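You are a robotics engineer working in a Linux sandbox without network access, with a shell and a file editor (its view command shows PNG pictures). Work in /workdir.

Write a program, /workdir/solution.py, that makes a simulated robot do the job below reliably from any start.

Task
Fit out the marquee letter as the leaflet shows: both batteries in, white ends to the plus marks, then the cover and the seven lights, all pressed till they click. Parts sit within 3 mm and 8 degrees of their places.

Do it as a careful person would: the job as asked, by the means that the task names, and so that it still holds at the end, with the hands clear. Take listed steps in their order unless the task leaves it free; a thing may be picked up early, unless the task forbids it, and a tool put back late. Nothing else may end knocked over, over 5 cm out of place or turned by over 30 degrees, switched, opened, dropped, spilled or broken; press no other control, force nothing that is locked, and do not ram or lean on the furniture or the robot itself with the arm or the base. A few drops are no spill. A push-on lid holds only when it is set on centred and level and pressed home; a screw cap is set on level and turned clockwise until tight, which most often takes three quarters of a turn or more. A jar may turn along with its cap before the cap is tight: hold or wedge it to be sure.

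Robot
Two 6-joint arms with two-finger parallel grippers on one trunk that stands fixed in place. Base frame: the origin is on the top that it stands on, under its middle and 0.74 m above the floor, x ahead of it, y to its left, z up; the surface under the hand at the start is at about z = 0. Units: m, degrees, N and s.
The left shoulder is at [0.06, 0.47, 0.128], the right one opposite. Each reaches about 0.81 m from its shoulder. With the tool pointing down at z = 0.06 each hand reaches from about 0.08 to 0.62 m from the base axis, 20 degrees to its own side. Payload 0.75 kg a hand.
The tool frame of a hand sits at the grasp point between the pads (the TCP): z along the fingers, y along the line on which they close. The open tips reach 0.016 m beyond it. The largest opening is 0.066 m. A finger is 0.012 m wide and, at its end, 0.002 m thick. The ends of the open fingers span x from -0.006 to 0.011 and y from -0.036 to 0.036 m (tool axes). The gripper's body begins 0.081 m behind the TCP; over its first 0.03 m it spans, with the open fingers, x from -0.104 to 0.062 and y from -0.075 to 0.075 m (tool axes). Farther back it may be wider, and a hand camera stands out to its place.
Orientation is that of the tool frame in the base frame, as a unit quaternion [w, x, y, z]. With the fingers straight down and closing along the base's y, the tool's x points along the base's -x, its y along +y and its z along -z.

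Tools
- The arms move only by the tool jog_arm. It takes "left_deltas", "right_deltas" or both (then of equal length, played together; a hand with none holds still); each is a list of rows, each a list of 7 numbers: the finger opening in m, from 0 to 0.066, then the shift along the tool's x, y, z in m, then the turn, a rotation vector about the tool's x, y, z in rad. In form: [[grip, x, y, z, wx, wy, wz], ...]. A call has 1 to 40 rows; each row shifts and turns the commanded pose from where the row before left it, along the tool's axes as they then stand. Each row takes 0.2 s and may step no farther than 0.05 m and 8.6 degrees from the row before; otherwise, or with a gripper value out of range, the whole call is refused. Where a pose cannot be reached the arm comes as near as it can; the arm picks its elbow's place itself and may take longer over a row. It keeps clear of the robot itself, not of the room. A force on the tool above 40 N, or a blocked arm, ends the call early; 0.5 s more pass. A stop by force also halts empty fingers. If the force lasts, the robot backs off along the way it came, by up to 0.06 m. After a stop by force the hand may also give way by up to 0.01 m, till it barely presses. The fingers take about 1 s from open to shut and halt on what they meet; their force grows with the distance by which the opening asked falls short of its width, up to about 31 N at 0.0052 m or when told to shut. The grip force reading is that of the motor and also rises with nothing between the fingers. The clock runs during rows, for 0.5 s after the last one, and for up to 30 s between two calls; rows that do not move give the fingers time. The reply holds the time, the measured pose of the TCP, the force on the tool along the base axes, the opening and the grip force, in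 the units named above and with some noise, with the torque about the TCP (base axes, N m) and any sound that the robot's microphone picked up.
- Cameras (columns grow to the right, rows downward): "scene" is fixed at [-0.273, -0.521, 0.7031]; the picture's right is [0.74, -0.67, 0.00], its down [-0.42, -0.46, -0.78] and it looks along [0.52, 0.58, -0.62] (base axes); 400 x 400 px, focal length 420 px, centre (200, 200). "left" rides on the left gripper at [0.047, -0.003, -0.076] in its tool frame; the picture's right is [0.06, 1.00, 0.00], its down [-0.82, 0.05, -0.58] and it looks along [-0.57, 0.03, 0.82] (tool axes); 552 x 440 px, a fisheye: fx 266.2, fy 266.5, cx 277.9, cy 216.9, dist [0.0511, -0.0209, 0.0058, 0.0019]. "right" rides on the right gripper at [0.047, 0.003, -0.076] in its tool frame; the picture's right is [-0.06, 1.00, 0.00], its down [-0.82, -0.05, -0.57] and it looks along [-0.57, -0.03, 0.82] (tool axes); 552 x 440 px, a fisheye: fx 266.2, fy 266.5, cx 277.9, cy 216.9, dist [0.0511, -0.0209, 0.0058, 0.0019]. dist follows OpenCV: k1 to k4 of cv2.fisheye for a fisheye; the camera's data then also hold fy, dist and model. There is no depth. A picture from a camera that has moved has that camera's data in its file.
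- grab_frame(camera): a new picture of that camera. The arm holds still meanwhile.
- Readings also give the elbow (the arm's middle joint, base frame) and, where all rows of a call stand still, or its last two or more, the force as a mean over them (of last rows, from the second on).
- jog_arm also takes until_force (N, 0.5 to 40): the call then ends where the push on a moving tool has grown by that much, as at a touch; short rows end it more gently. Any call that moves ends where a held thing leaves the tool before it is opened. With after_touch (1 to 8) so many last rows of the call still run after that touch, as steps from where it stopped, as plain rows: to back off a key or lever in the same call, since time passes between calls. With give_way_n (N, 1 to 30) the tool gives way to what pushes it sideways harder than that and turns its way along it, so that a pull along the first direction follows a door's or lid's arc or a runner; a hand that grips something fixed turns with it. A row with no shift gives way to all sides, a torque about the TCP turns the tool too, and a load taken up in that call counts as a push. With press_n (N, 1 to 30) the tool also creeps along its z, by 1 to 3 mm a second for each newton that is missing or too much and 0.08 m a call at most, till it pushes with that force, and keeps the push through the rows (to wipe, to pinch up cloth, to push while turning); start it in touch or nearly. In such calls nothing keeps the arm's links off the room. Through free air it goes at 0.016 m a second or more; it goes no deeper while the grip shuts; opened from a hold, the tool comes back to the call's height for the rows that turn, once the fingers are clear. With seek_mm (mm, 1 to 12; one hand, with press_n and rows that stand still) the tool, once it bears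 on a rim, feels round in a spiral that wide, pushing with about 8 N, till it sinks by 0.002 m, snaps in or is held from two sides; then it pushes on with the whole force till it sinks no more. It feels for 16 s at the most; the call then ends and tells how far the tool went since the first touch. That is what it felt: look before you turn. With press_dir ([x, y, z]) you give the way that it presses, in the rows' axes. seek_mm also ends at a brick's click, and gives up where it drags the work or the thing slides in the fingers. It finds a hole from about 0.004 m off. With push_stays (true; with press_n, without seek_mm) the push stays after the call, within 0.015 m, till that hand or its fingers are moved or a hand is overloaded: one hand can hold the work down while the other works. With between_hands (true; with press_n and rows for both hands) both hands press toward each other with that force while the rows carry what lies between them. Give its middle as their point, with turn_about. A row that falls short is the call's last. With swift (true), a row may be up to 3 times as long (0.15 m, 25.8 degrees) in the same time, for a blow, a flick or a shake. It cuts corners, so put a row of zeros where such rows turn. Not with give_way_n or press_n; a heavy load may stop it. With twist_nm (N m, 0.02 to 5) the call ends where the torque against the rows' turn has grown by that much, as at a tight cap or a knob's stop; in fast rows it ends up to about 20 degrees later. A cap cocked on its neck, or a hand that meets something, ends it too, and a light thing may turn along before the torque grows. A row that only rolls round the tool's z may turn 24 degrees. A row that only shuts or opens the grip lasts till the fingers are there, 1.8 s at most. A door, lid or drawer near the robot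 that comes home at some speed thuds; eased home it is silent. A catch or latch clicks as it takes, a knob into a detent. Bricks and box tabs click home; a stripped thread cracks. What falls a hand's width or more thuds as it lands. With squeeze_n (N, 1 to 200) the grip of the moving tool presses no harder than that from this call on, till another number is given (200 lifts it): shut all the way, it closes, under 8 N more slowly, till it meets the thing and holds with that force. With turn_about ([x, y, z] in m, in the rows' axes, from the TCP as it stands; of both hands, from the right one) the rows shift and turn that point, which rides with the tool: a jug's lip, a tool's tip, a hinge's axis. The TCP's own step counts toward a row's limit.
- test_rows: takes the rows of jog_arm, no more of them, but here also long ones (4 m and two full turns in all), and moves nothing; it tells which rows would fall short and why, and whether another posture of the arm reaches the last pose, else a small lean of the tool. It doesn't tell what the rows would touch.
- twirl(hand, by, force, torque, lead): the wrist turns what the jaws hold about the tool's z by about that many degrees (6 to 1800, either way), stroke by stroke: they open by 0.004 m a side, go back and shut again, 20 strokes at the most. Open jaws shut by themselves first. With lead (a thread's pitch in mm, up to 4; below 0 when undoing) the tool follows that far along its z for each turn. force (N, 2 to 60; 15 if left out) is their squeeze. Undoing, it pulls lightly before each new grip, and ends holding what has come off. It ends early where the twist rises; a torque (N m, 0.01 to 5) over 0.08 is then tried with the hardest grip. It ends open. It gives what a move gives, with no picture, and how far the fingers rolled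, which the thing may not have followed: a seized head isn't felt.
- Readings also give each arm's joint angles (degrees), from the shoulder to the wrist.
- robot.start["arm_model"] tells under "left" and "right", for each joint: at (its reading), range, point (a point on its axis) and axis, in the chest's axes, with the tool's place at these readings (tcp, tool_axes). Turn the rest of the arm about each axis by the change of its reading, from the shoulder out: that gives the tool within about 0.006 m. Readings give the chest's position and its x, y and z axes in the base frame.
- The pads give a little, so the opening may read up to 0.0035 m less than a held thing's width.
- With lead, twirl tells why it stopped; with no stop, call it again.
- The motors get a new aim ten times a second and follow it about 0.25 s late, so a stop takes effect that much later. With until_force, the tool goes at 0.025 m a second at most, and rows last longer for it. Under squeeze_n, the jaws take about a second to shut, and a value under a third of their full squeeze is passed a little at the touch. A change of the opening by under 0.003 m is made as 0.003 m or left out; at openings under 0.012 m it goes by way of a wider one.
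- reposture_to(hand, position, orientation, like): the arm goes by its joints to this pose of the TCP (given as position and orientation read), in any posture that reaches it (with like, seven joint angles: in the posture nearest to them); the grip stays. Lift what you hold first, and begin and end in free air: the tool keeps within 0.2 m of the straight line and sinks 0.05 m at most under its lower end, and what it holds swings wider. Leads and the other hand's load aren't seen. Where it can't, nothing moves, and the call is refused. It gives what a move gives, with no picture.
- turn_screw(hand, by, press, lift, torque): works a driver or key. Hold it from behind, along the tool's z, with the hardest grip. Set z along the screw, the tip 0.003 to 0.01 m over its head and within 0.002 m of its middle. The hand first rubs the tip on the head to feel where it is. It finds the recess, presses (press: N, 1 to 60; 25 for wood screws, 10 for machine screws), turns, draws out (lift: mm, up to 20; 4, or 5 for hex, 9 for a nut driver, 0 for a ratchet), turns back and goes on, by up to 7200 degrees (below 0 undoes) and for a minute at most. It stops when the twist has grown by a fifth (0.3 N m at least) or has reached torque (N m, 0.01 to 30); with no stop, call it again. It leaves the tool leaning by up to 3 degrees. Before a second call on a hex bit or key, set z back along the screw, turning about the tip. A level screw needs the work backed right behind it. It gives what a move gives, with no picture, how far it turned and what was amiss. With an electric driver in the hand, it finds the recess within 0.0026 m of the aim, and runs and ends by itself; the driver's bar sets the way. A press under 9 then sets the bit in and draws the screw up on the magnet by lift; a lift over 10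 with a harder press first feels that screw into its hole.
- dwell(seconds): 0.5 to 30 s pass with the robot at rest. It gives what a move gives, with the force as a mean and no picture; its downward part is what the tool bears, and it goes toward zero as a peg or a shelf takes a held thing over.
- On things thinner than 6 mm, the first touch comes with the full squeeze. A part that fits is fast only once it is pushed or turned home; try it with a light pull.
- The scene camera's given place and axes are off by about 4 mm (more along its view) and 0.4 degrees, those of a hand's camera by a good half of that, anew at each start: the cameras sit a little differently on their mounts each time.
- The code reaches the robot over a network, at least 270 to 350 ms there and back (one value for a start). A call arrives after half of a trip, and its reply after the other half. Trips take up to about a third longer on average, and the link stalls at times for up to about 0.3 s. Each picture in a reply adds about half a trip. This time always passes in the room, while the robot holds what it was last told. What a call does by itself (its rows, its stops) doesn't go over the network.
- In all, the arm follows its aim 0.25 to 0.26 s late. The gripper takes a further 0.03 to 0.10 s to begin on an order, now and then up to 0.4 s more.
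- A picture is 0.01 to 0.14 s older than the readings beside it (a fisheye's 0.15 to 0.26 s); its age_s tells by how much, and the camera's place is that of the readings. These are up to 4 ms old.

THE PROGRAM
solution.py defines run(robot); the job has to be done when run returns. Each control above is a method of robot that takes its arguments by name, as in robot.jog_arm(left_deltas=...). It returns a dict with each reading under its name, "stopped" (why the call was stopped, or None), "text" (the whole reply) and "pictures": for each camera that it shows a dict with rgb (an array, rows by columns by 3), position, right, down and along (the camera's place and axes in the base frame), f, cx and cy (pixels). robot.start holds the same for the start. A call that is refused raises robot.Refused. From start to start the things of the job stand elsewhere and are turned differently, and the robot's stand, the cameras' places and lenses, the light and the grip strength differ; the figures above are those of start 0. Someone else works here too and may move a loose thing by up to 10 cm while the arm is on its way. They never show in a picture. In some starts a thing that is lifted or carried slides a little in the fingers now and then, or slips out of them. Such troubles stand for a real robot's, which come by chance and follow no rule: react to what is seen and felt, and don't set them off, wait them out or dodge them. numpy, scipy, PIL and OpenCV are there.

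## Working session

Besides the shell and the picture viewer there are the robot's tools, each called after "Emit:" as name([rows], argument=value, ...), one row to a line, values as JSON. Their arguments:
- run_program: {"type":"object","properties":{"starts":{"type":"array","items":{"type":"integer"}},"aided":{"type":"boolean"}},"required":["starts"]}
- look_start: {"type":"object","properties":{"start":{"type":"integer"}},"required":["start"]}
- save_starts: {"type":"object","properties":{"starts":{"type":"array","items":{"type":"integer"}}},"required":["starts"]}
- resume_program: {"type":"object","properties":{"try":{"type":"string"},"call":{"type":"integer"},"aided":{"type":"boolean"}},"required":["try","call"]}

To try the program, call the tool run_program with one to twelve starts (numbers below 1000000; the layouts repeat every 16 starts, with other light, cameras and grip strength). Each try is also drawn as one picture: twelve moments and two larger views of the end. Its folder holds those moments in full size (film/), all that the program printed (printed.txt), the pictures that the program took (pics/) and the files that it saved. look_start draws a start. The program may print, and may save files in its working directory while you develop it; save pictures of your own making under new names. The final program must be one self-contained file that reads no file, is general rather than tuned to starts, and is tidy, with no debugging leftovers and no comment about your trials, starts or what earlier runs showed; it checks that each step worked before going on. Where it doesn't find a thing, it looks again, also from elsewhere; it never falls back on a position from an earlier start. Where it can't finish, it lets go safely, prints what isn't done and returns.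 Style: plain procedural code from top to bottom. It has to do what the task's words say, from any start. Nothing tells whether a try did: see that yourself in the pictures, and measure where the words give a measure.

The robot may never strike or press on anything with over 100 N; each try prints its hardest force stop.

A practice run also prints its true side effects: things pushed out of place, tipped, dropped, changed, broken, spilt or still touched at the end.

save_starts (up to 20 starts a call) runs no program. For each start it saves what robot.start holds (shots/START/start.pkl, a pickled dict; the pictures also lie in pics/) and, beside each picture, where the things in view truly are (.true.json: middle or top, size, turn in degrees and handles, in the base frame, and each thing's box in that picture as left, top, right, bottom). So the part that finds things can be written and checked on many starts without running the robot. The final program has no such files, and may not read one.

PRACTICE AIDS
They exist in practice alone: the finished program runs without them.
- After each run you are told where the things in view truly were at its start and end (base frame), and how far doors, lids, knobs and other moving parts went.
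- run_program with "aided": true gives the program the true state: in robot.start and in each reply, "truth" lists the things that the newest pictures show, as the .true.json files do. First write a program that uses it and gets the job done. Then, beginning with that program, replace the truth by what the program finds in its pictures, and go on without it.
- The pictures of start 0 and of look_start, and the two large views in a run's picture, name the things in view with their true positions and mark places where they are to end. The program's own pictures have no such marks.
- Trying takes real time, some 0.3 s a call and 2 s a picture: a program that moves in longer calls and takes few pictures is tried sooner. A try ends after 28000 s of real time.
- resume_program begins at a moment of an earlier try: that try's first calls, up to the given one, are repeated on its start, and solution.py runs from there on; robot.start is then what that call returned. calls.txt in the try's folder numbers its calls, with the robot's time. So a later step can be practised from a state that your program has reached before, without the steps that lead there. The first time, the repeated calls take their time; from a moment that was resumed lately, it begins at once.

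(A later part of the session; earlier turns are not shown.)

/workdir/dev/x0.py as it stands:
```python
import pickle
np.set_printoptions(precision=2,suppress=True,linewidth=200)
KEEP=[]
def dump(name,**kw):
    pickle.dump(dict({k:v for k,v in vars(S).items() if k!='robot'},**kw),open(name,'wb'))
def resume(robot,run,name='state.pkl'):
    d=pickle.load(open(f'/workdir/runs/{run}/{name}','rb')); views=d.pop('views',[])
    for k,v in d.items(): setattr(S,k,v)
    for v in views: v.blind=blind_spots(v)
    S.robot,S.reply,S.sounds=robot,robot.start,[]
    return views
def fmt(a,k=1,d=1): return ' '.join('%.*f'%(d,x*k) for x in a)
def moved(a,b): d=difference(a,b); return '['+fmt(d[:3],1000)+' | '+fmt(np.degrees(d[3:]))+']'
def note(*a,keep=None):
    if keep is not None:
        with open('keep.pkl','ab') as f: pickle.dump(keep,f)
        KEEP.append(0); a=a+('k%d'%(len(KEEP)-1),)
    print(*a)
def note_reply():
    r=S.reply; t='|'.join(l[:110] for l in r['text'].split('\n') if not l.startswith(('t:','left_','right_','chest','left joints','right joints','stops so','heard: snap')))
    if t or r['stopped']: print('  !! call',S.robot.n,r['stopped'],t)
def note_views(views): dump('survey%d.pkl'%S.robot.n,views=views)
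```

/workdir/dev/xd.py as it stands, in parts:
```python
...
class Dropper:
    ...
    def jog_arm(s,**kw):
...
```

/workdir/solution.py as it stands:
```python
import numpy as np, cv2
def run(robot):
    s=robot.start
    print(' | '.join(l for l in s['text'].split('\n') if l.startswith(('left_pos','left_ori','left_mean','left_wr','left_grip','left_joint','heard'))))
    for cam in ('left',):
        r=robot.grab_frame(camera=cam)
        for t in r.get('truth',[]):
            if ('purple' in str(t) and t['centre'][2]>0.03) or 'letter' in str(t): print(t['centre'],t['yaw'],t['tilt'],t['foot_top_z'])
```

Emit:
resume_program(try="034_start114", call=88, aided=true)

```text
start 114: the program ran to its end; ended at 241 s after 1 calls; force stops 0; side effects: marquee cell is still touched; marquee letter is still touched; picture: runs/038_start114/film.png
truly, at the start (base frame, m): purple battery middle [0.188, 0.187, 0.007], turned -100.0 degrees; purple battery middle [0.337, 0.087, 0.018], turned 68.0 degrees; battery cover middle [0.412, 0.108, 0.021], turned 31.0 degrees; yellow globe light middle [0.243, -0.151, 0.02], turned -86.0 degrees; yellow globe light middle [0.329, -0.251, 0.032], turned -90.0 degrees; yellow globe light middle [0.254, -0.253, 0.02], turned 142.0 degrees; yellow globe light middle [0.176, -0.298, 0.009], turned -141.0 degrees; green globe light middle [0.201, -0.179, 0.015], turned 164.0 degrees; green globe light middle [0.231, -0.227, 0.02], turned 7.0 degrees; blue globe light middle [0.366, -0.209, 0.02], turned 149.0 degrees; red marquee letter middle [0.342, -0.05, 0.034], turned -90.0 degrees; marquee work board middle [0.343, -0.05, 0.012], turned -90.0 degrees; marquee leaflet middle [0.617, -0.023, 0.133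], turned -94.0 degrees
truly, at the end (base frame, m): purple battery middle [0.188, 0.187, 0.007], turned -100.0 degrees; purple battery middle [0.247, -0.049, 0.048], turned -90.0 degrees; battery cover middle [0.412, 0.108, 0.021], turned 31.0 degrees; yellow globe light middle [0.243, -0.151, 0.02], turned -86.0 degrees; yellow globe light middle [0.329, -0.251, 0.032], turned -90.0 degrees; yellow globe light middle [0.254, -0.253, 0.02], turned 142.0 degrees; yellow globe light middle [0.176, -0.298, 0.009], turned -141.0 degrees; green globe light middle [0.201, -0.179, 0.015], turned 164.0 degrees; green globe light middle [0.231, -0.227, 0.02], turned 7.0 degrees; blue globe light middle [0.366, -0.209, 0.02], turned 149.0 degrees; red marquee letter middle [0.342, -0.049, 0.033], turned -90.0 degrees; marquee work board middle [0.343, -0.05, 0.012], turned -90.0 degrees; marquee leaflet middle [0.617, -0.023, 0.133], turned -94.0 degrees
left_position: [0.2527, -0.0387, 0.0578] | left_orientation: [0.05, -0.703, 0.709, 0.037] | left_mean force: [3.43, -7.43, 14.5] | left_wrist_torque: [-0.12, 0.04, -0.06] | left_gripper_width: 0.0129 | left_grip_force: 23.9 | left_joint angles: [70.5, 49.3, 0.0, 45.0, -3.3, 91.9, 160.0] | heard: snap
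[0.247, -0.049, 0.048] -90.0 4 [0.039, 0.057]
[0.342, -0.049, 0.033] -90.0 0 [0.01, 0.057]
```

Emit:
resume_program(try="034_start114", call=89, aided=true)

```text
start 114: the program ran to its end; ended at 243 s after 1 calls; force stops 0; side effects: marquee cell is still touched; marquee letter is still touched; picture: runs/039_start114/film.png
truly, at the start (base frame, m): purple battery middle [0.188, 0.187, 0.007], turned -100.0 degrees; purple battery middle [0.337, 0.087, 0.018], turned 68.0 degrees; battery cover middle [0.412, 0.108, 0.021], turned 31.0 degrees; yellow globe light middle [0.243, -0.151, 0.02], turned -86.0 degrees; yellow globe light middle [0.329, -0.251, 0.032], turned -90.0 degrees; yellow globe light middle [0.254, -0.253, 0.02], turned 142.0 degrees; yellow globe light middle [0.176, -0.298, 0.009], turned -141.0 degrees; green globe light middle [0.201, -0.179, 0.015], turned 164.0 degrees; green globe light middle [0.231, -0.227, 0.02], turned 7.0 degrees; blue globe light middle [0.366, -0.209, 0.02], turned 149.0 degrees; red marquee letter middle [0.342, -0.05, 0.034], turned -90.0 degrees; marquee work board middle [0.343, -0.05, 0.012], turned -90.0 degrees; marquee leaflet middle [0.617, -0.023, 0.133], turned -94.0 degrees
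truly, at the end (base frame, m): purple battery middle [0.188, 0.187, 0.007], turned -100.0 degrees; purple battery middle [0.247, -0.049, 0.048], turned -90.0 degrees; battery cover middle [0.412, 0.108, 0.021], turned 31.0 degrees; yellow globe light middle [0.243, -0.151, 0.02], turned -86.0 degrees; yellow globe light middle [0.329, -0.251, 0.032], turned -90.0 degrees; yellow globe light middle [0.254, -0.253, 0.02], turned 142.0 degrees; yellow globe light middle [0.176, -0.298, 0.009], turned -141.0 degrees; green globe light middle [0.201, -0.179, 0.015], turned 164.0 degrees; green globe light middle [0.231, -0.227, 0.02], turned 7.0 degrees; blue globe light middle [0.366, -0.209, 0.02], turned 149.0 degrees; red marquee letter middle [0.342, -0.049, 0.033], turned -90.0 degrees; marquee work board middle [0.343, -0.05, 0.012], turned -90.0 degrees; marquee leaflet middle [0.617, -0.023, 0.133], turned -94.0 degrees
left_position: [0.2526, -0.0387, 0.0574] | left_orientation: [0.05, -0.703, 0.709, 0.037] | left_mean force: [4.57, -11.15, 7.92] | left_wrist_torque: [-0.08, 0.02, -0.03] | left_gripper_width: 0.0129 | left_grip_force: 23.9 | left_joint angles: [70.5, 49.3, 0.0, 45.0, -3.3, 91.9, 160.0]
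[0.247, -0.049, 0.048] -90.0 4 [0.039, 0.056]
[0.342, -0.049, 0.033] -90.0 0 [0.01, 0.057]
```

```bash
cd /workdir && cat > dev/xw.py <<'E'
import numpy as np, cv2
from scipy.spatial.transform import Rotation as Ro
MODE='@@'
def run(robot):
    st={'r':robot.start,'g':0.0 if robot.start['left_grip_force']>10 else 0.017}
    def R():
        w,x,y,z=st['r']['left_orientation']; return Ro.from_quat([x,y,z,w]).as_matrix()
    def show(tag):
        r=st['r']; g=robot.grab_frame(camera='left')
        tr=[(t['centre'],t['tilt']) for t in g.get('truth',[]) if ('purple' in t['name'] and t['centre'][2]>0.03) or 'letter' in t['name']]
        print(tag,r['left_position'],r['left_contact_force'],r['left_gripper_width'],tr)
    def mv(d=(0,0,0),w=(0,0,0),n=1,**k):
        row=[st['g'],*map(float,R().T@np.array(d)/n),*map(float,R().T@np.radians(w)/n)]
        st['r']=robot.jog_arm(left_deltas=[row]*n+[[st['g'],0,0,0,0,0,0]]*3,**k)
    if MODE=='A':
        z0=st['r']['left_position'][2]
        for i in range(8):
            mv((0,0,0.002)); show('up')
            if st['r']['left_position'][2]>z0+0.0006: break
        st['g']=0.017; mv(); show('open')
    if MODE=='B':
        mv(w=(0,12,0),n=3,turn_about=[0.0015,0,0.0125]); show('roll')
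    for i in range(3):
        mv((0,0,0.009),n=2); show('lift')
E
sed 's/@@/A/' dev/xw.py > solution.py; python -c "
import cv2,numpy as np
r='runs/034_start114/pics/'
a=cv2.imread(r+'099_left.png')[50:190,190:340].astype(float); b=cv2.imread(r+'119_left.png')[50:260,140:380].astype(float)
f=lambda x,k: cv2.resize(np.clip(cv2.GaussianBlur(x,(0,0),0.7)*4,0,255).astype(np.uint8),(750,700),interpolation=cv2.INTER_CUBIC)
cv2.imwrite('/tmp/a.png',np.hstack([f(a,5),f(b,3)]))"
```

```text
(no output)
```

Emit:
resume_program(try="034_start114", call=89, aided=true)

```text
start 114: the program ran to its end; ended at 256 s after 12 calls; force stops 0; side effects: none; picture: runs/040_start114/film.png
truly, at the start (base frame, m): purple battery middle [0.188, 0.187, 0.007], turned -100.0 degrees; purple battery middle [0.337, 0.087, 0.018], turned 68.0 degrees; battery cover middle [0.412, 0.108, 0.021], turned 31.0 degrees; yellow globe light middle [0.243, -0.151, 0.02], turned -86.0 degrees; yellow globe light middle [0.329, -0.251, 0.032], turned -90.0 degrees; yellow globe light middle [0.254, -0.253, 0.02], turned 142.0 degrees; yellow globe light middle [0.176, -0.298, 0.009], turned -141.0 degrees; green globe light middle [0.201, -0.179, 0.015], turned 164.0 degrees; green globe light middle [0.231, -0.227, 0.02], turned 7.0 degrees; blue globe light middle [0.366, -0.209, 0.02], turned 149.0 degrees; red marquee letter middle [0.342, -0.05, 0.034], turned -90.0 degrees; marquee work board middle [0.343, -0.05, 0.012], turned -90.0 degrees; marquee leaflet middle [0.617, -0.023, 0.133], turned -94.0 degrees
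truly, at the end (base frame, m): purple battery middle [0.188, 0.187, 0.007], turned -100.0 degrees; purple battery middle [0.248, -0.049, 0.049], turned -90.0 degrees; battery cover middle [0.412, 0.108, 0.021], turned 31.0 degrees; yellow globe light middle [0.243, -0.151, 0.02], turned -86.0 degrees; yellow globe light middle [0.329, -0.251, 0.032], turned -90.0 degrees; yellow globe light middle [0.254, -0.253, 0.02], turned 142.0 degrees; yellow globe light middle [0.176, -0.298, 0.009], turned -141.0 degrees; green globe light middle [0.201, -0.179, 0.015], turned 164.0 degrees; green globe light middle [0.231, -0.227, 0.02], turned 7.0 degrees; blue globe light middle [0.366, -0.209, 0.02], turned 149.0 degrees; red marquee letter middle [0.342, -0.049, 0.034], turned -90.0 degrees; marquee work board middle [0.343, -0.05, 0.012], turned -90.0 degrees; marquee leaflet middle [0.617, -0.023, 0.133], turned -94.0 degrees
up [0.2526, -0.0387, 0.0576] [3.7, -7.9, 6.3] 0.0129 [([0.247, -0.049, 0.048], 4), ([0.341, -0.049, 0.034], 0)]
up [0.2534, -0.0387, 0.0587] [2.9, -4.0, 3.5] 0.0129 [([0.248, -0.049, 0.049], 4), ([0.342, -0.049, 0.034], 0)]
open [0.2547, -0.0383, 0.0588] [0.8, 0.4, -1.3] 0.016 [([0.248, -0.049, 0.049], 3), ([0.342, -0.049, 0.034], 0)]
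lift [0.2532, -0.0329, 0.0632] [-2.7, 9.6, -2.2] 0.0167 [([0.248, -0.049, 0.049], 3), ([0.342, -0.049, 0.034], 0)]
lift [0.2519, -0.0314, 0.069] [-2.8, 7.3, -1.5] 0.0167 [([0.248, -0.049, 0.049], 3), ([0.342, -0.049, 0.034], 0)]
lift [0.2519, -0.0322, 0.0786] [-3.5, 8.1, -1.4] 0.0167 [([0.248, -0.049, 0.049], 3), ([0.342, -0.049, 0.034], 0)]
```

```bash
cd /workdir && sed 's/@@/B/' dev/xw.py > solution.py
```

```text
(no output)
```

Emit:
resume_program(try="034_start114", call=90, aided=true)

```text
start 114: the program ran to its end; ended at 254 s after 8 calls; force stops 0; side effects: none; picture: runs/041_start114/film.png
truly, at the start (base frame, m): purple battery middle [0.188, 0.187, 0.007], turned -100.0 degrees; purple battery middle [0.337, 0.087, 0.018], turned 68.0 degrees; battery cover middle [0.412, 0.108, 0.021], turned 31.0 degrees; yellow globe light middle [0.243, -0.151, 0.02], turned -86.0 degrees; yellow globe light middle [0.329, -0.251, 0.032], turned -90.0 degrees; yellow globe light middle [0.254, -0.253, 0.02], turned 142.0 degrees; yellow globe light middle [0.176, -0.298, 0.009], turned -141.0 degrees; green globe light middle [0.201, -0.179, 0.015], turned 164.0 degrees; green globe light middle [0.231, -0.227, 0.02], turned 7.0 degrees; blue globe light middle [0.366, -0.209, 0.02], turned 149.0 degrees; red marquee letter middle [0.342, -0.05, 0.034], turned -90.0 degrees; marquee work board middle [0.343, -0.05, 0.012], turned -90.0 degrees; marquee leaflet middle [0.617, -0.023, 0.133], turned -94.0 degrees
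truly, at the end (base frame, m): purple battery middle [0.188, 0.187, 0.007], turned -100.0 degrees; purple battery middle [0.247, -0.049, 0.049], turned -90.0 degrees; battery cover middle [0.412, 0.108, 0.021], turned 31.0 degrees; yellow globe light middle [0.243, -0.151, 0.02], turned -86.0 degrees; yellow globe light middle [0.329, -0.251, 0.032], turned -90.0 degrees; yellow globe light middle [0.254, -0.253, 0.02], turned 142.0 degrees; yellow globe light middle [0.176, -0.298, 0.009], turned -141.0 degrees; green globe light middle [0.201, -0.179, 0.015], turned 164.0 degrees; green globe light middle [0.231, -0.227, 0.02], turned 7.0 degrees; blue globe light middle [0.366, -0.209, 0.02], turned 149.0 degrees; red marquee letter middle [0.341, -0.049, 0.034], turned -90.0 degrees; marquee work board middle [0.343, -0.05, 0.012], turned -90.0 degrees; marquee leaflet middle [0.617, -0.023, 0.133], turned -94.0 degrees
roll [0.2535, -0.0356, 0.0545] [-3.3, 8.5, 1.2] 0.0167 [([0.246, -0.049, 0.048], 4), ([0.341, -0.05, 0.035], 1)]
lift [0.2544, -0.0343, 0.0565] [-1.8, 6.6, -3.0] 0.016 [([0.247, -0.049, 0.049], 3), ([0.342, -0.049, 0.035], 0)]
lift [0.254, -0.0327, 0.0669] [-4.5, 10.8, -2.7] 0.017 [([0.247, -0.049, 0.049], 3), ([0.341, -0.049, 0.034], 0)]
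lift [0.2535, -0.0317, 0.0756] [-3.3, 10.0, -2.1] 0.017 [([0.247, -0.049, 0.049], 4), ([0.341, -0.049, 0.034], 0)]
```

View /tmp/a.png

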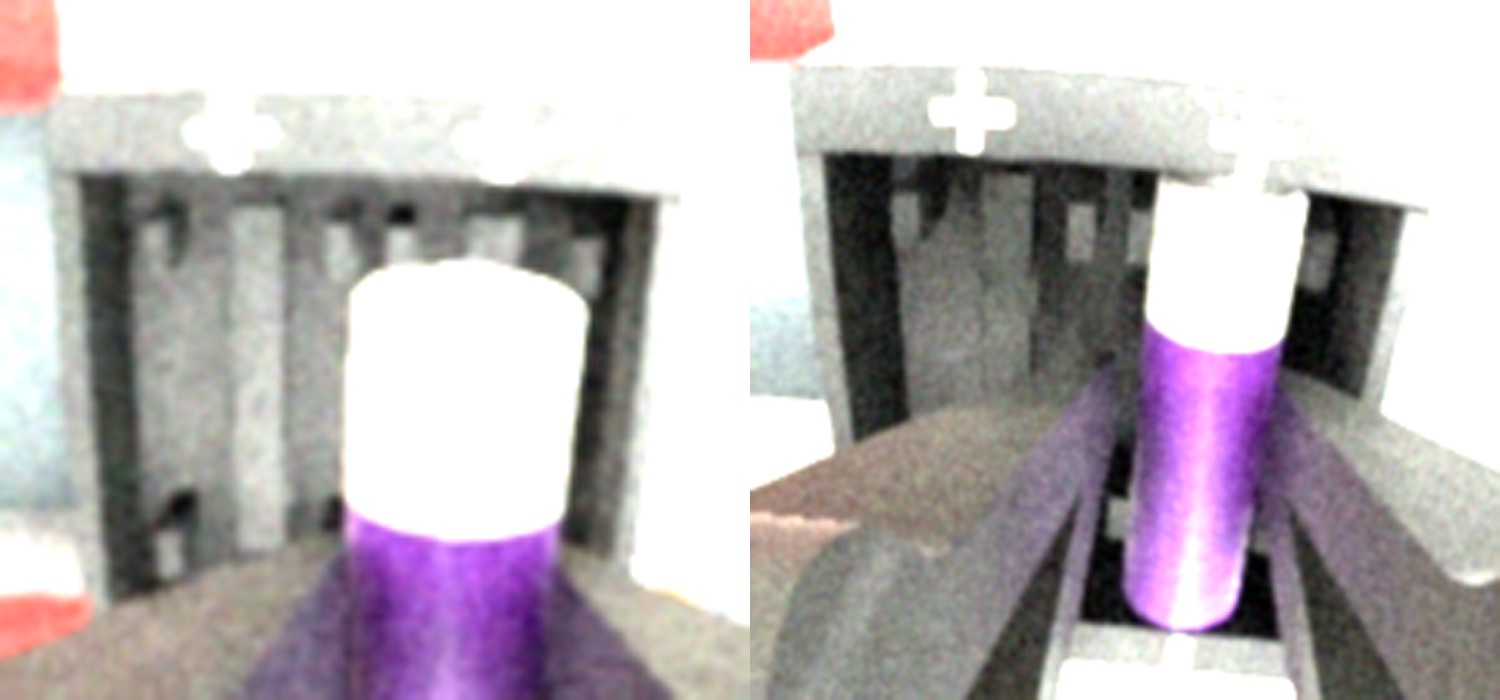

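View /workdir/runs/034_start117/film.png

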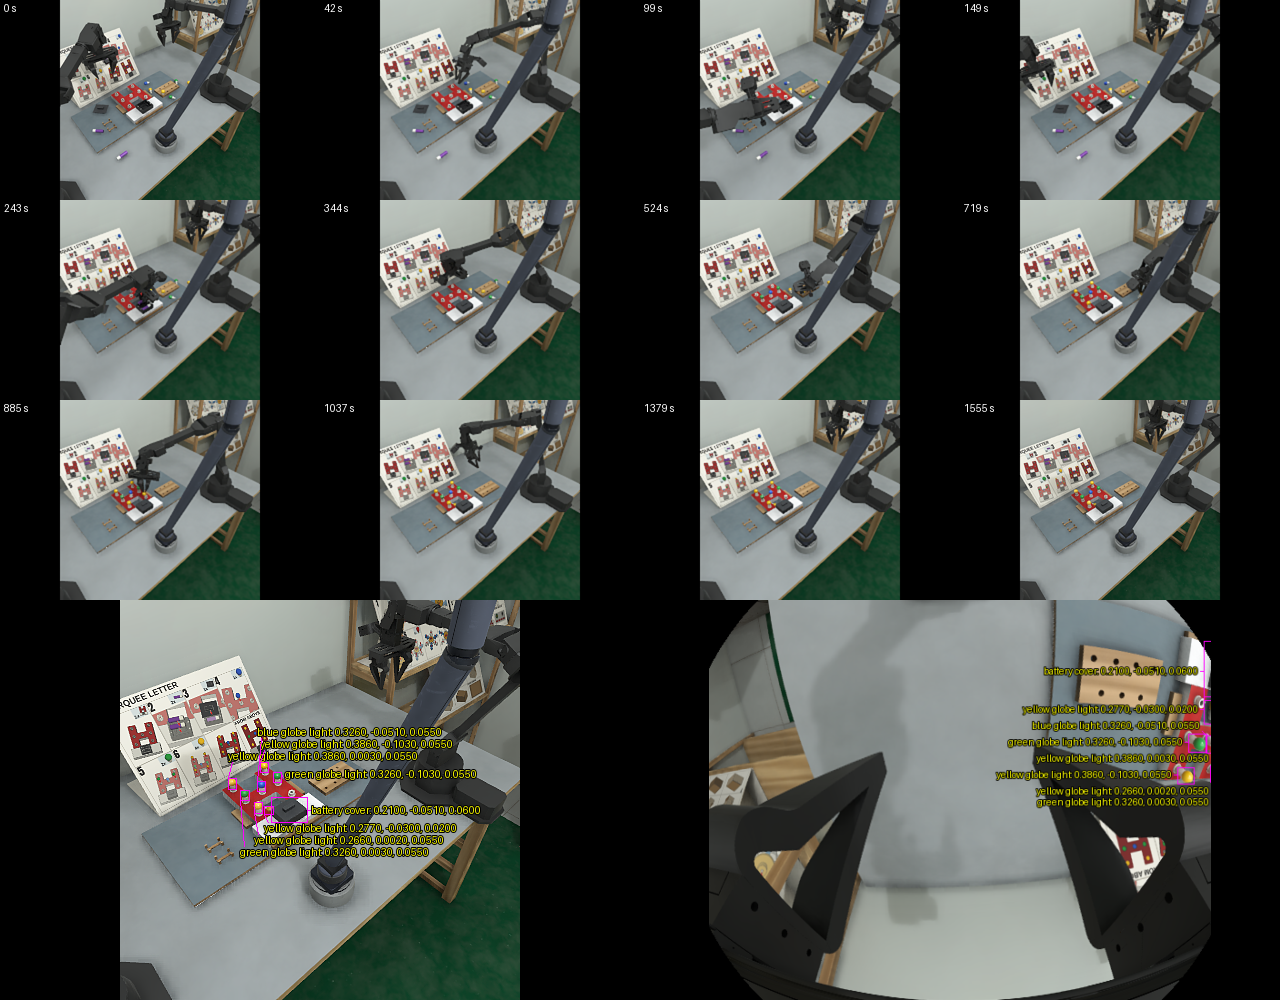

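```bash
cd /workdir && cp dev/solution_034.py solution.py; ls runs/034_start117/pics | grep png | tr '\n' ' ' | sed 's/.png//g; s/_right/R/g; s/_left/L/g'; echo; grep -n grab runs/034_start117/calls.txt | awk '{printf "%s@%d ", $1,$2}' | sed 's/[0-9]*://g' | cut -c1-2500
```

```text
000L 000R 000_scene 004R 006R 010R 013R 015R 020R 023R 027R 030R 032R 035R 037R 040R 042R 047L 049L 053L 055L 058L 061L 065L 068L 070L 073L 075L 077L 080L 082L 085L 095L 098L 111L 114L 125L 127L 144L 147L 158L 160L 177L 181R 191R 193R 218R 220R 232R 234R 259R 261R 273R 275R 296R 298R 310R 312R 335R 338R 347R 349R 370R 372R 383R 385R 407R 409R 419R 432R 434R 444R 446R 462R 466R 495R 499R 528R 547L 550R 552R 554R 556R 558R 560R 562R 565L 567L 569L 571L 574L 576L 578L 581R 584R 586R 588R 590R 592R 594R 597L 599L 601L 603L 605L 607L 609L 613R 615R 617R 619R 621R 623R 625R 628L 630L 632L 634L 636L 638L 640L 644R 646R 648R 650R 652R 654R 656R 659L 661L 663L 665L 667L 669L 671L 675R 677R 679R 681R 683R 685R 687R 690L 692L 694L 696L 698L 700L 702L 706R 708R 710R 712R 714R 716R 718R 721L 723L 725L 727L 729L 731L 733L 737R 739R 741R 743R 745R 747R 749R 752L 754L 756L 758L 760L 762L 764L 
3@8 5@13 7@22 9@27 11@32 14@43 16@49 19@60 21@68 23@72 25@75 27@78 29@81 31@84 34@94 36@99 38@107 40@113 42@117 44@122 47@134 49@141 51@144 53@149 55@152 57@155 59@158 61@161 63@170 72@184 74@191 86@209 88@217 98@233 100@241 115@264 117@270 127@286 129@292 145@316 148@329 157@343 159@349 182@385 184@392 195@409 197@416 220@452 222@457 233@474 235@480 255@510 257@520 268@537 270@544 292@578 294@584 303@598 305@606 325@636 327@643 337@659 339@666 360@698 362@704 371@719 384@741 386@750 395@764 397@771 413@794 416@800 444@840 448@855 476@897 494@935 497@947 499@950 501@953 503@956 505@959 507@962 509@965 512@975 514@978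 516@981 518@984 520@987 522@990 524@994 527@1034 529@1037 531@1040 533@1043 535@1046 537@1049 539@1053 542@1064 544@1067 546@1070 548@1073 550@1076 552@1080 554@1083 557@1123 559@1126 561@1130 563@1132 565@1136 567@1139 569@1142 572@1152 574@1155 576@1158 578@1161 580@1164 582@1167 584@1170 587@1210 589@1213 591@1216 593@1219 595@1222 597@1226 599@1229 602@1239 604@1242 606@1245 608@1248 610@1251 612@1255 614@1258 617@1296 619@1300 621@1303 623@1306 625@1309 627@1312 629@1315 632@1326 634@1329 636@1332 638@1335 640@1338 642@1342 644@1345 647@1383 649@1386 651@1389 653@1391 655@1395 657@1398 659@1401 662@1411 664@1414 666@1417 668@1420 670@1423 672@1426 674@1430 677@1469 679@1472 681@1475 683@1478 685@1481 687@1484 689@1489 692@1501 694@1504 696@1507 698@1509 700@1513 702@1516 704@1521 
```

```bash
cd /workdir && python -c "
import cv2,numpy as np
r='runs/034_start117/pics/'
ims=[]
for n in '409_right 419_right 432_right 434_right 444_right 446_right 462_right 466_right 495_right 499_right 528_right 547_left'.split():
    a=cv2.imread(r+n+'.png')[:400,56:496]; cv2.putText(a,n,(5,390),0,0.7,(0,255,255),2); ims.append(a)
cv2.imwrite('/tmp/a.png',np.vstack([np.hstack(ims[i:i+4]) for i in (0,4,8)]))"
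```

```text
(no output)
```

View /tmp/a.png

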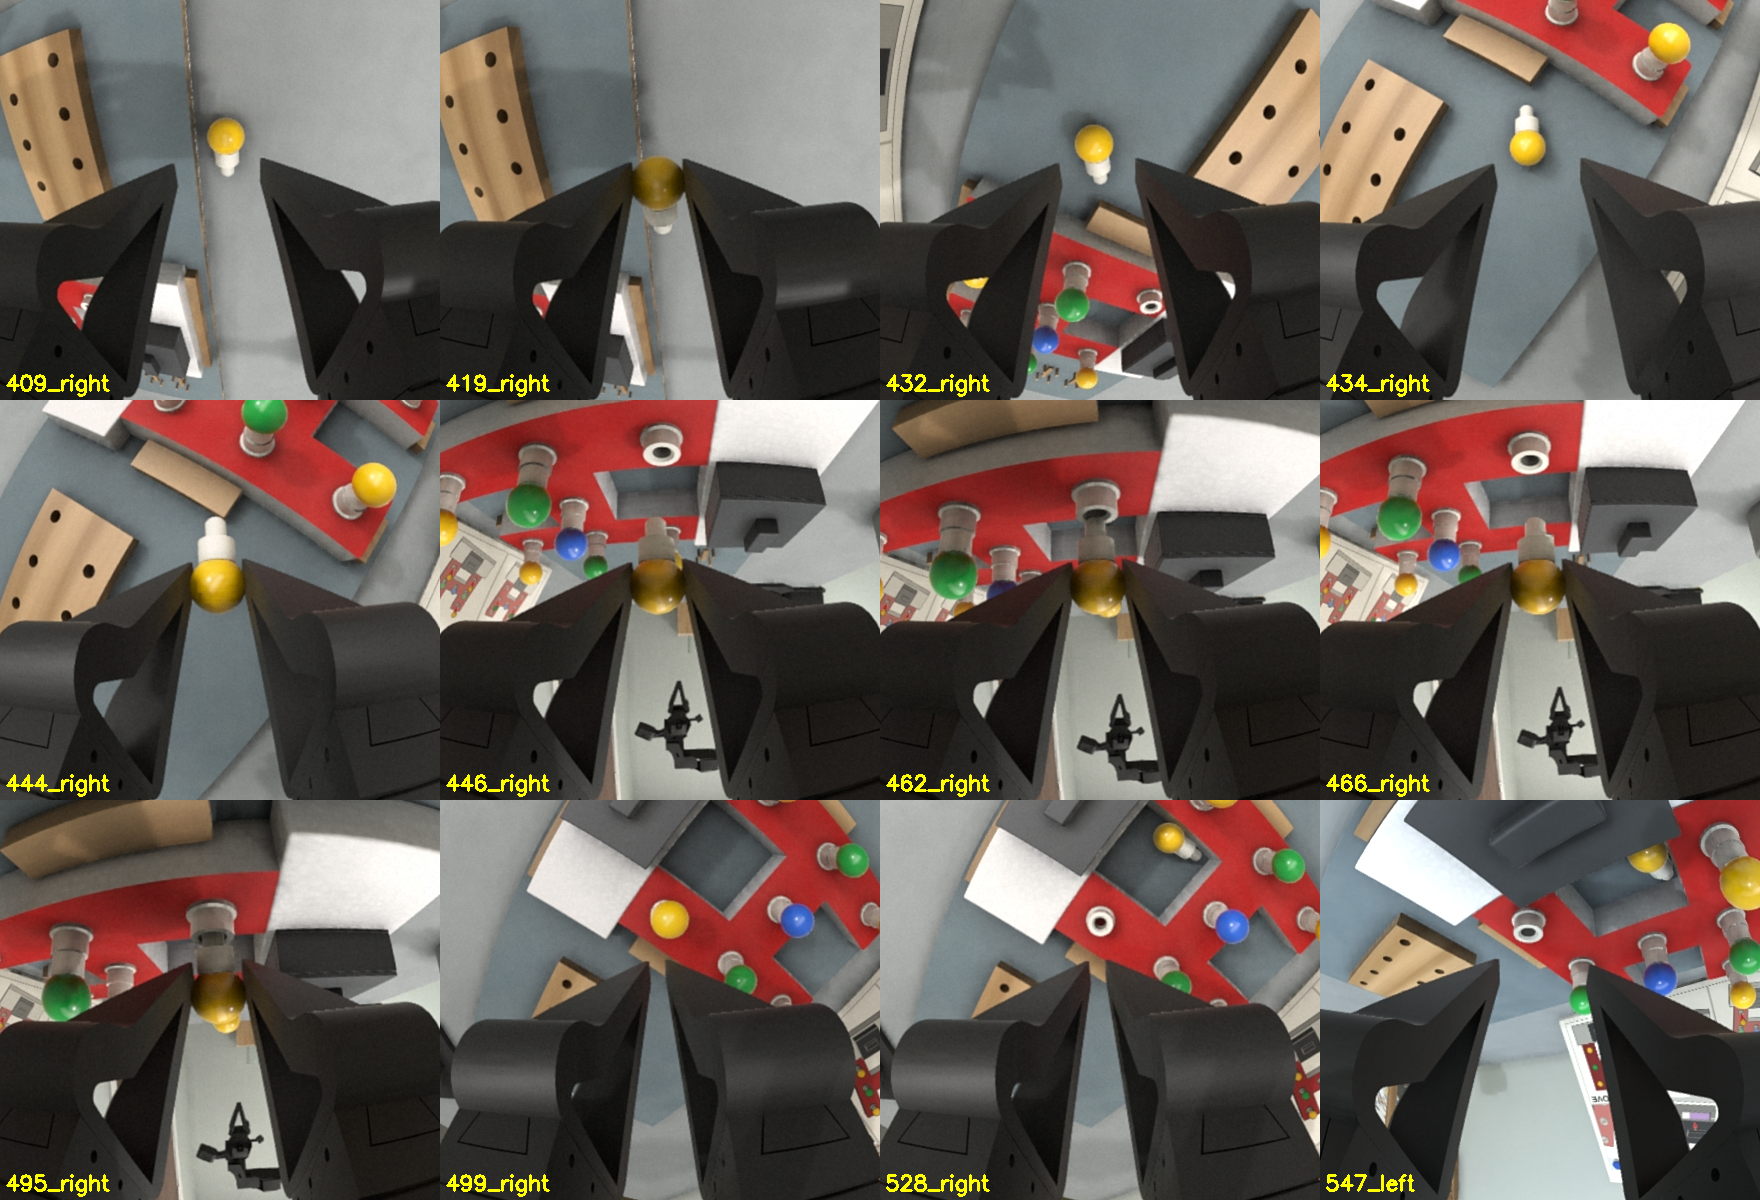

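```bash
cd /workdir && cat > solution.py <<'E'
import numpy as np, cv2
def run(robot):
    s=robot.start
    print(' | '.join(l for l in s['text'].split('\n') if l.startswith(('right_pos','right_ori','right_mean','right_con','right_wr','right_grip','right_joint','heard'))))
    for cam in ('right',):
        r=robot.grab_frame(camera=cam)
        for t in r.get('truth',[]):
            if ('yellow' in t['name'] and t['centre'][0]<0.3) or 'letter' in str(t): print(t['centre'],t['yaw'],t['tilt'],t['foot_top_z'])
E
sed -n 410,478p runs/034_start117/calls.txt | awk '{printf "%s@%s ",$1,$2}'
```

```text
410@791.5 411@792.9 412@794.5 413@794.9 414@797.9 415@799.7 416@800.0 417@801.9 418@803.4 419@804.9 420@806.3 421@807.7 422@809.4 423@810.9 424@812.3 425@814.0 426@815.4 427@816.9 428@818.3 429@819.8 430@821.2 431@822.7 432@824.1 433@825.5 434@827.0 435@828.5 436@829.9 437@831.4 438@832.8 439@834.3 440@835.7 441@837.2 442@838.6 443@840.5 444@840.8 445@843.5 446@846.4 447@854.8 448@855.1 449@857.0 450@858.5 451@860.0 452@861.5 453@862.9 454@864.4 455@865.8 456@867.3 457@869.0 458@870.4 459@871.8 460@873.3 461@874.8 462@876.3 463@877.8 464@879.2 465@880.6 466@882.1 467@883.5 468@885.2 469@886.6 470@888.1 471@889.6 472@891.1 473@892.9 474@895.5 475@897.5 476@897.9 477@900.0 478@901.4 
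```

Emit:
resume_program(try="034_start117", call=443, aided=true)

```text
start 117: the program ran to its end; ended at 841 s after 1 calls; force stops 0; side effects: marquee bulb is still touched; picture: runs/042_start117/film.png
truly, at the start (base frame, m): purple battery middle [0.078, 0.177, 0.007], turned 90.0 degrees; purple battery middle [0.251, 0.192, 0.018], turned 43.0 degrees; battery cover middle [0.369, 0.112, 0.021], turned -136.0 degrees; yellow globe light middle [0.235, -0.2, 0.032], turned -90.0 degrees; yellow globe light middle [0.305, -0.168, 0.02], turned -155.0 degrees; yellow globe light middle [0.139, -0.237, 0.009], turned -178.0 degrees; yellow globe light middle [0.212, -0.401, 0.009], turned -32.0 degrees; green globe light middle [0.264, -0.335, 0.02], turned 95.0 degrees; green globe light middle [0.183, -0.22, 0.02], turned -91.0 degrees; blue globe light middle [0.374, -0.196, 0.02], turned -38.0 degrees; red marquee letter middle [0.292, -0.05, 0.034], turned -90.0 degrees; marquee work board middle [0.293, -0.05, 0.012], turned -90.0 degrees; marquee leaflet middle [0.57, -0.015, 0.133], turned -86.0 degrees
truly, at the end (base frame, m): purple battery middle [0.198, -0.051, 0.048], turned -89.0 degrees; battery cover middle [0.21, -0.051, 0.06], turned 90.0 degrees; yellow globe light middle [0.386, 0.003, 0.055], turned -2.0 degrees; yellow globe light middle [0.386, -0.103, 0.055], turned -85.0 degrees; yellow globe light middle [0.266, -0.099, 0.059], turned -15.0 degrees; yellow globe light middle [0.266, 0.003, 0.055], turned -35.0 degrees; green globe light middle [0.326, 0.003, 0.055], turned -111.0 degrees; green globe light middle [0.327, -0.103, 0.055], turned -86.0 degrees; blue globe light middle [0.326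, -0.05, 0.055], turned -130.0 degrees; red marquee letter middle [0.292, -0.05, 0.034], turned -90.0 degrees; marquee work board middle [0.293, -0.05, 0.012], turned -90.0 degrees; marquee leaflet middle [0.57, -0.015, 0.133], turned -86.0 degrees
right_position: [0.2565, -0.1015, 0.0635] | right_orientation: [-0.276, 0.676, -0.628, -0.27] | right_contact_force: [1.0, 0.9, 5.4] | right_mean force: [1.02, 1.03, 4.97] | right_wrist_torque: [0.05, -0.03, 0.06] | right_gripper_width: 0.019 | right_grip_force: 21.5 | right_joint angles: [48.5, 6.6, 0.0, 129.3, 76.6, 29.9, -110.7]
[0.266, -0.099, 0.059] -15.0 15 [0.037, 0.08]
[0.266, 0.003, 0.055] -35.0 0 [0.036, 0.074]
[0.292, -0.05, 0.034] -90.0 0 [0.011, 0.057]
```

Emit:
resume_program(try="034_start117", call=462, aided=true)

```text
start 117: the program ran to its end; ended at 877 s after 1 calls; force stops 0; side effects: marquee bulb is still touched; picture: runs/043_start117/film.png
truly, at the start (base frame, m): purple battery middle [0.078, 0.177, 0.007], turned 90.0 degrees; purple battery middle [0.251, 0.192, 0.018], turned 43.0 degrees; battery cover middle [0.369, 0.112, 0.021], turned -136.0 degrees; yellow globe light middle [0.235, -0.2, 0.032], turned -90.0 degrees; yellow globe light middle [0.305, -0.168, 0.02], turned -155.0 degrees; yellow globe light middle [0.139, -0.237, 0.009], turned -178.0 degrees; yellow globe light middle [0.212, -0.401, 0.009], turned -32.0 degrees; green globe light middle [0.264, -0.335, 0.02], turned 95.0 degrees; green globe light middle [0.183, -0.22, 0.02], turned -91.0 degrees; blue globe light middle [0.374, -0.196, 0.02], turned -38.0 degrees; red marquee letter middle [0.292, -0.05, 0.034], turned -90.0 degrees; marquee work board middle [0.293, -0.05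, 0.012], turned -90.0 degrees; marquee leaflet middle [0.57, -0.015, 0.133], turned -86.0 degrees
truly, at the end (base frame, m): battery cover middle [0.21, -0.051, 0.06], turned 90.0 degrees; yellow globe light middle [0.386, 0.003, 0.055], turned -2.0 degrees; yellow globe light middle [0.386, -0.103, 0.055], turned -85.0 degrees; yellow globe light middle [0.267, -0.098, 0.06], turned -14.0 degrees; yellow globe light middle [0.266, 0.002, 0.055], turned -35.0 degrees; green globe light middle [0.326, 0.003, 0.055], turned -111.0 degrees; green globe light middle [0.326, -0.103, 0.055], turned -86.0 degrees; blue globe light middle [0.326, -0.05, 0.055], turned -130.0 degrees; red marquee letter middle [0.292, -0.05, 0.034], turned -90.0 degrees; marquee work board middle [0.293, -0.05, 0.012], turned -90.0 degrees; marquee leaflet middle [0.57, -0.015, 0.133], turned -86.0 degrees
right_position: [0.2698, -0.0975, 0.0923] | right_orientation: [0.029, 0.398, 0.917, 0.011] | right_contact_force: [0.6, 2.0, 12.2] | right_mean force: [1.74, 4.7, 11.78] | right_wrist_torque: [0.25, -0.01, 0.01] | right_gripper_width: 0.0068 | right_grip_force: 1.2 | right_joint angles: [62.1, 16.4, 0.0, 94.5, -3.4, 67.6, 110.3]
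[0.267, -0.098, 0.06] -14.0 18 [0.038, 0.081]
[0.266, 0.002, 0.055] -35.0 0 [0.036, 0.074]
[0.292, -0.05, 0.034] -90.0 0 [0.011, 0.057]
```

```bash
cd /workdir && cp dev/solution_034.py solution.py; for f in runs/0{2,3}*_start*/out.txt; do awk -v f=$f '/^===== (battery|cover|blue|green|yellow)/{k=$2; n=0; buf=""} /^push/{buf=buf" || "$0} /^===== press/{ if(k!="cover"&&k!="battery") print f, k, substr(buf,length(buf)>230?length(buf)-230:1)}' $f; done | sed 's/runs.//; s/.out.txt//' | tail -20; echo; grep -c "" runs/032_start*/out.txt | head -3; cat dev/off.py | head -40; cat dev/t_plan.py | head -30
```

```text
022_start50 green  || push 10.3:3 10.2:4 10.0:6 10.2:8 10.1:9 10.2:10 10.2:11 10.2:13 10.2:14 10.0:15 10.0:15 side 1.6 0.4 [] || push 9.5:4 8.4:5 5.8:5 5.3:8 4.9:8 4.8:9 4.3:11 3.8:12 3.8:12 0.2:11 side 0.8 0.6 ['snap']
032_start100 green  || push 9.3:4 8.7:4 7.6:5 7.4:6 6.1:8 5.9:7 5.4:9 5.3:9 5.2:10 4.7:12 1.2:10 side -2.0 1.3 ['snap']
032_start102 green || push 9.8:3 9.4:6 9.3:8 9.3:10 9.4:10 9.4:12 9.3:13 9.2:16 side 0.4 -0.1 [] || push 8.4:4 7.4:7 5.8:7 5.2:8 5.0:11 4.9:11 4.8:11 4.7:12 4.6:15 4.3:16 4.1:17 4.0:20 3.8:20 3.4:23 3.3:24 3.1:23 2.4:23 2.3:26 2.0:26 side -1.6 1.6 []
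032_start102 green 12 4.6:15 4.3:16 4.1:17 4.0:20 3.8:20 3.4:23 3.3:24 3.1:23 2.4:23 2.3:26 2.0:26 side -1.6 1.6 [] || push 9.2:1 5.8:2 4.8:4 4.1:8 4.0:8 3.9:11 3.8:13 3.3:14 3.2:16 2.9:16 2.8:18 2.3:19 2.1:20 1.9:21 -4.1:16 -28.7:3 side -4.2 -8.5 []

runs/032_start100/out.txt:156
runs/032_start101/out.txt:129
runs/032_start102/out.txt:163
import sys,os; sys.path.insert(0,'/workdir/dev')
import harness, pickle, cv2, numpy as np
os.chdir('/tmp'); globals().update({k:v for k,v in harness.load(open('/workdir/dev/x0.py').read()).items() if not k.startswith('__')})
np.set_printoptions(precision=2,suppress=True,linewidth=200)
def save(n,im): cv2.imwrite('/workdir/v/'+n+'.png',np.clip(im,0,255).astype(np.uint8)[...,::-1])
def grid(ims,cols):
    ims=list(ims)
    while len(ims)%cols: ims.append(np.zeros_like(ims[0]))
    return np.vstack([np.hstack(ims[i:i+cols]) for i in range(0,len(ims),cols)])
def virt(v,cam,c,half,n=400,up=Z,pts=()):
    """a virtual pinhole view centred on c"""
    z=unit(c-cam[:3,3]); x=unit(np.cross(z,up)); y=np.cross(z,x); s=np.linspace(-half,half,n)
    P=c+s[None,:,None]*x+s[:,None,None]*y; uv=project(v,cam,P).astype(np.float32)
    im=np.ascontiguousarray(cv2.remap(v.rgb,uv[...,0],uv[...,1],cv2.INTER_CUBIC))
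    for Q,col in pts:
        d=np.asarray(Q)-cam[:3,3]; d=d/(d@z)[:,None]*norm(c-cam[:3,3])+cam[:3,3]-c
        for a,b in zip(d@x,d@y): cv2.circle(im,(int(round((a/half+1)*(n-1)/2)),int(round((b/half+1)*(n-1)/2))),1,col,-1)
    return im
import harness as _h
NS=fit_part.__globals__
def overlay(kind,F,v,cam,half=.035,n=360,up=Z):
    pts=[(place(F,p[0]),(255,0,0) if nm=='white' else (255,0,255)) for nm,p in outline(kind,place(inverse(F),cam[:3,3])) if len(p[0])]
    return virt(v,cam,F[:3,3],half,n,up,pts)
def resid(kind,F,shots):
    out={}
    for v,cam in shots:
        for i,(nm,(p,inw,t)) in enumerate(outline(kind,place(inverse(F),cam[:3,3]))):
            if not len(p): continue
            P=place(F,p); u,nn=image_normals(v,cam,P,inw@F[:3,:3].T,t@F[:3,:3].T); o,f=find_edges(v,nm,u,nn,2.5,3.5)
            out.setdefault(i,[]).extend((-o*norm(P-cam[:3,3],axis=1)/266*1000)[f])
    return {i:(len(a),round(float(np.median(a)),2),round(float(np.std(a)),2)) for i,a in out.items() if len(a)}
def restore(run,name='state.pkl'):
    d=pickle.load(open(f'/workdir/runs/{run}/{name}','rb')); views=d.pop('views',[])
    for k,v in d.items(): setattr(S,k,v)
    for v in views: v.blind=blind_spots(v)
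    return views
def kept(run):
    f=open(f'/workdir/runs/{run}/keep.pkl','rb'); out=[]
    while True:
        try: out.append(pickle.load(f))
import sys; sys.path.insert(0,'/workdir/dev')
from off import *
import time
NS['note']=lambda *a,**k:None
for run in sys.argv[1:]:
    views=restore(run); S.parts=[p for k in KINDS for p in find_parts(k,views)]
    t0=time.time(); line=[]
    for kind,F in jobs():
        T=S.letter@F; mine=[p for p in S.parts if p.kind==kind]; b=plan_grasp(mine,T,GOOD_COST); tag=''
        if b is None:
            b=plan_grasp(mine,None,np.inf)
            if b is None: p=mine[0]; line.append('%s NONE%s'%(kind[:3],np.round(p.frame[:2,3],2)))
            else:
                p=b.part; p.hand=b.hand; p.in_hand=inverse(b.tool)@p.frame; S.parts=without(S.parts,p); t1=time.time(); tool=plan_rest(p,T); tag='RE(%s %.1f %.0fs)'%(b.hand[0],b.cost,time.time()-t1)
                if tool is None: line.append(tag+'NOREST'); b=None
                else:
                    p.frame=tool@p.in_hand; b=plan_grasp([p],T,GOOD_COST)
                    if b is None: line.append(tag+'BAD')
        if b is not None:
            p=b.part; ih=inverse(b.tool)@p.frame; line.append('%s%s %s %.1f a%d%s'%(tag,kind[:3],b.hand[0],b.cost,np.degrees(np.arctan2(ih[0,2],ih[2,2])),'n' if b.opening<width_of(kind,b.in_hand)+.01 else ''))
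        S.parts=[q for q in S.parts if q is not p]; p.frame=T; S.fitted.append(p)
    print(run[9:],'%.0fs'%(time.time()-t0),'|'.join(line),flush=True)
```

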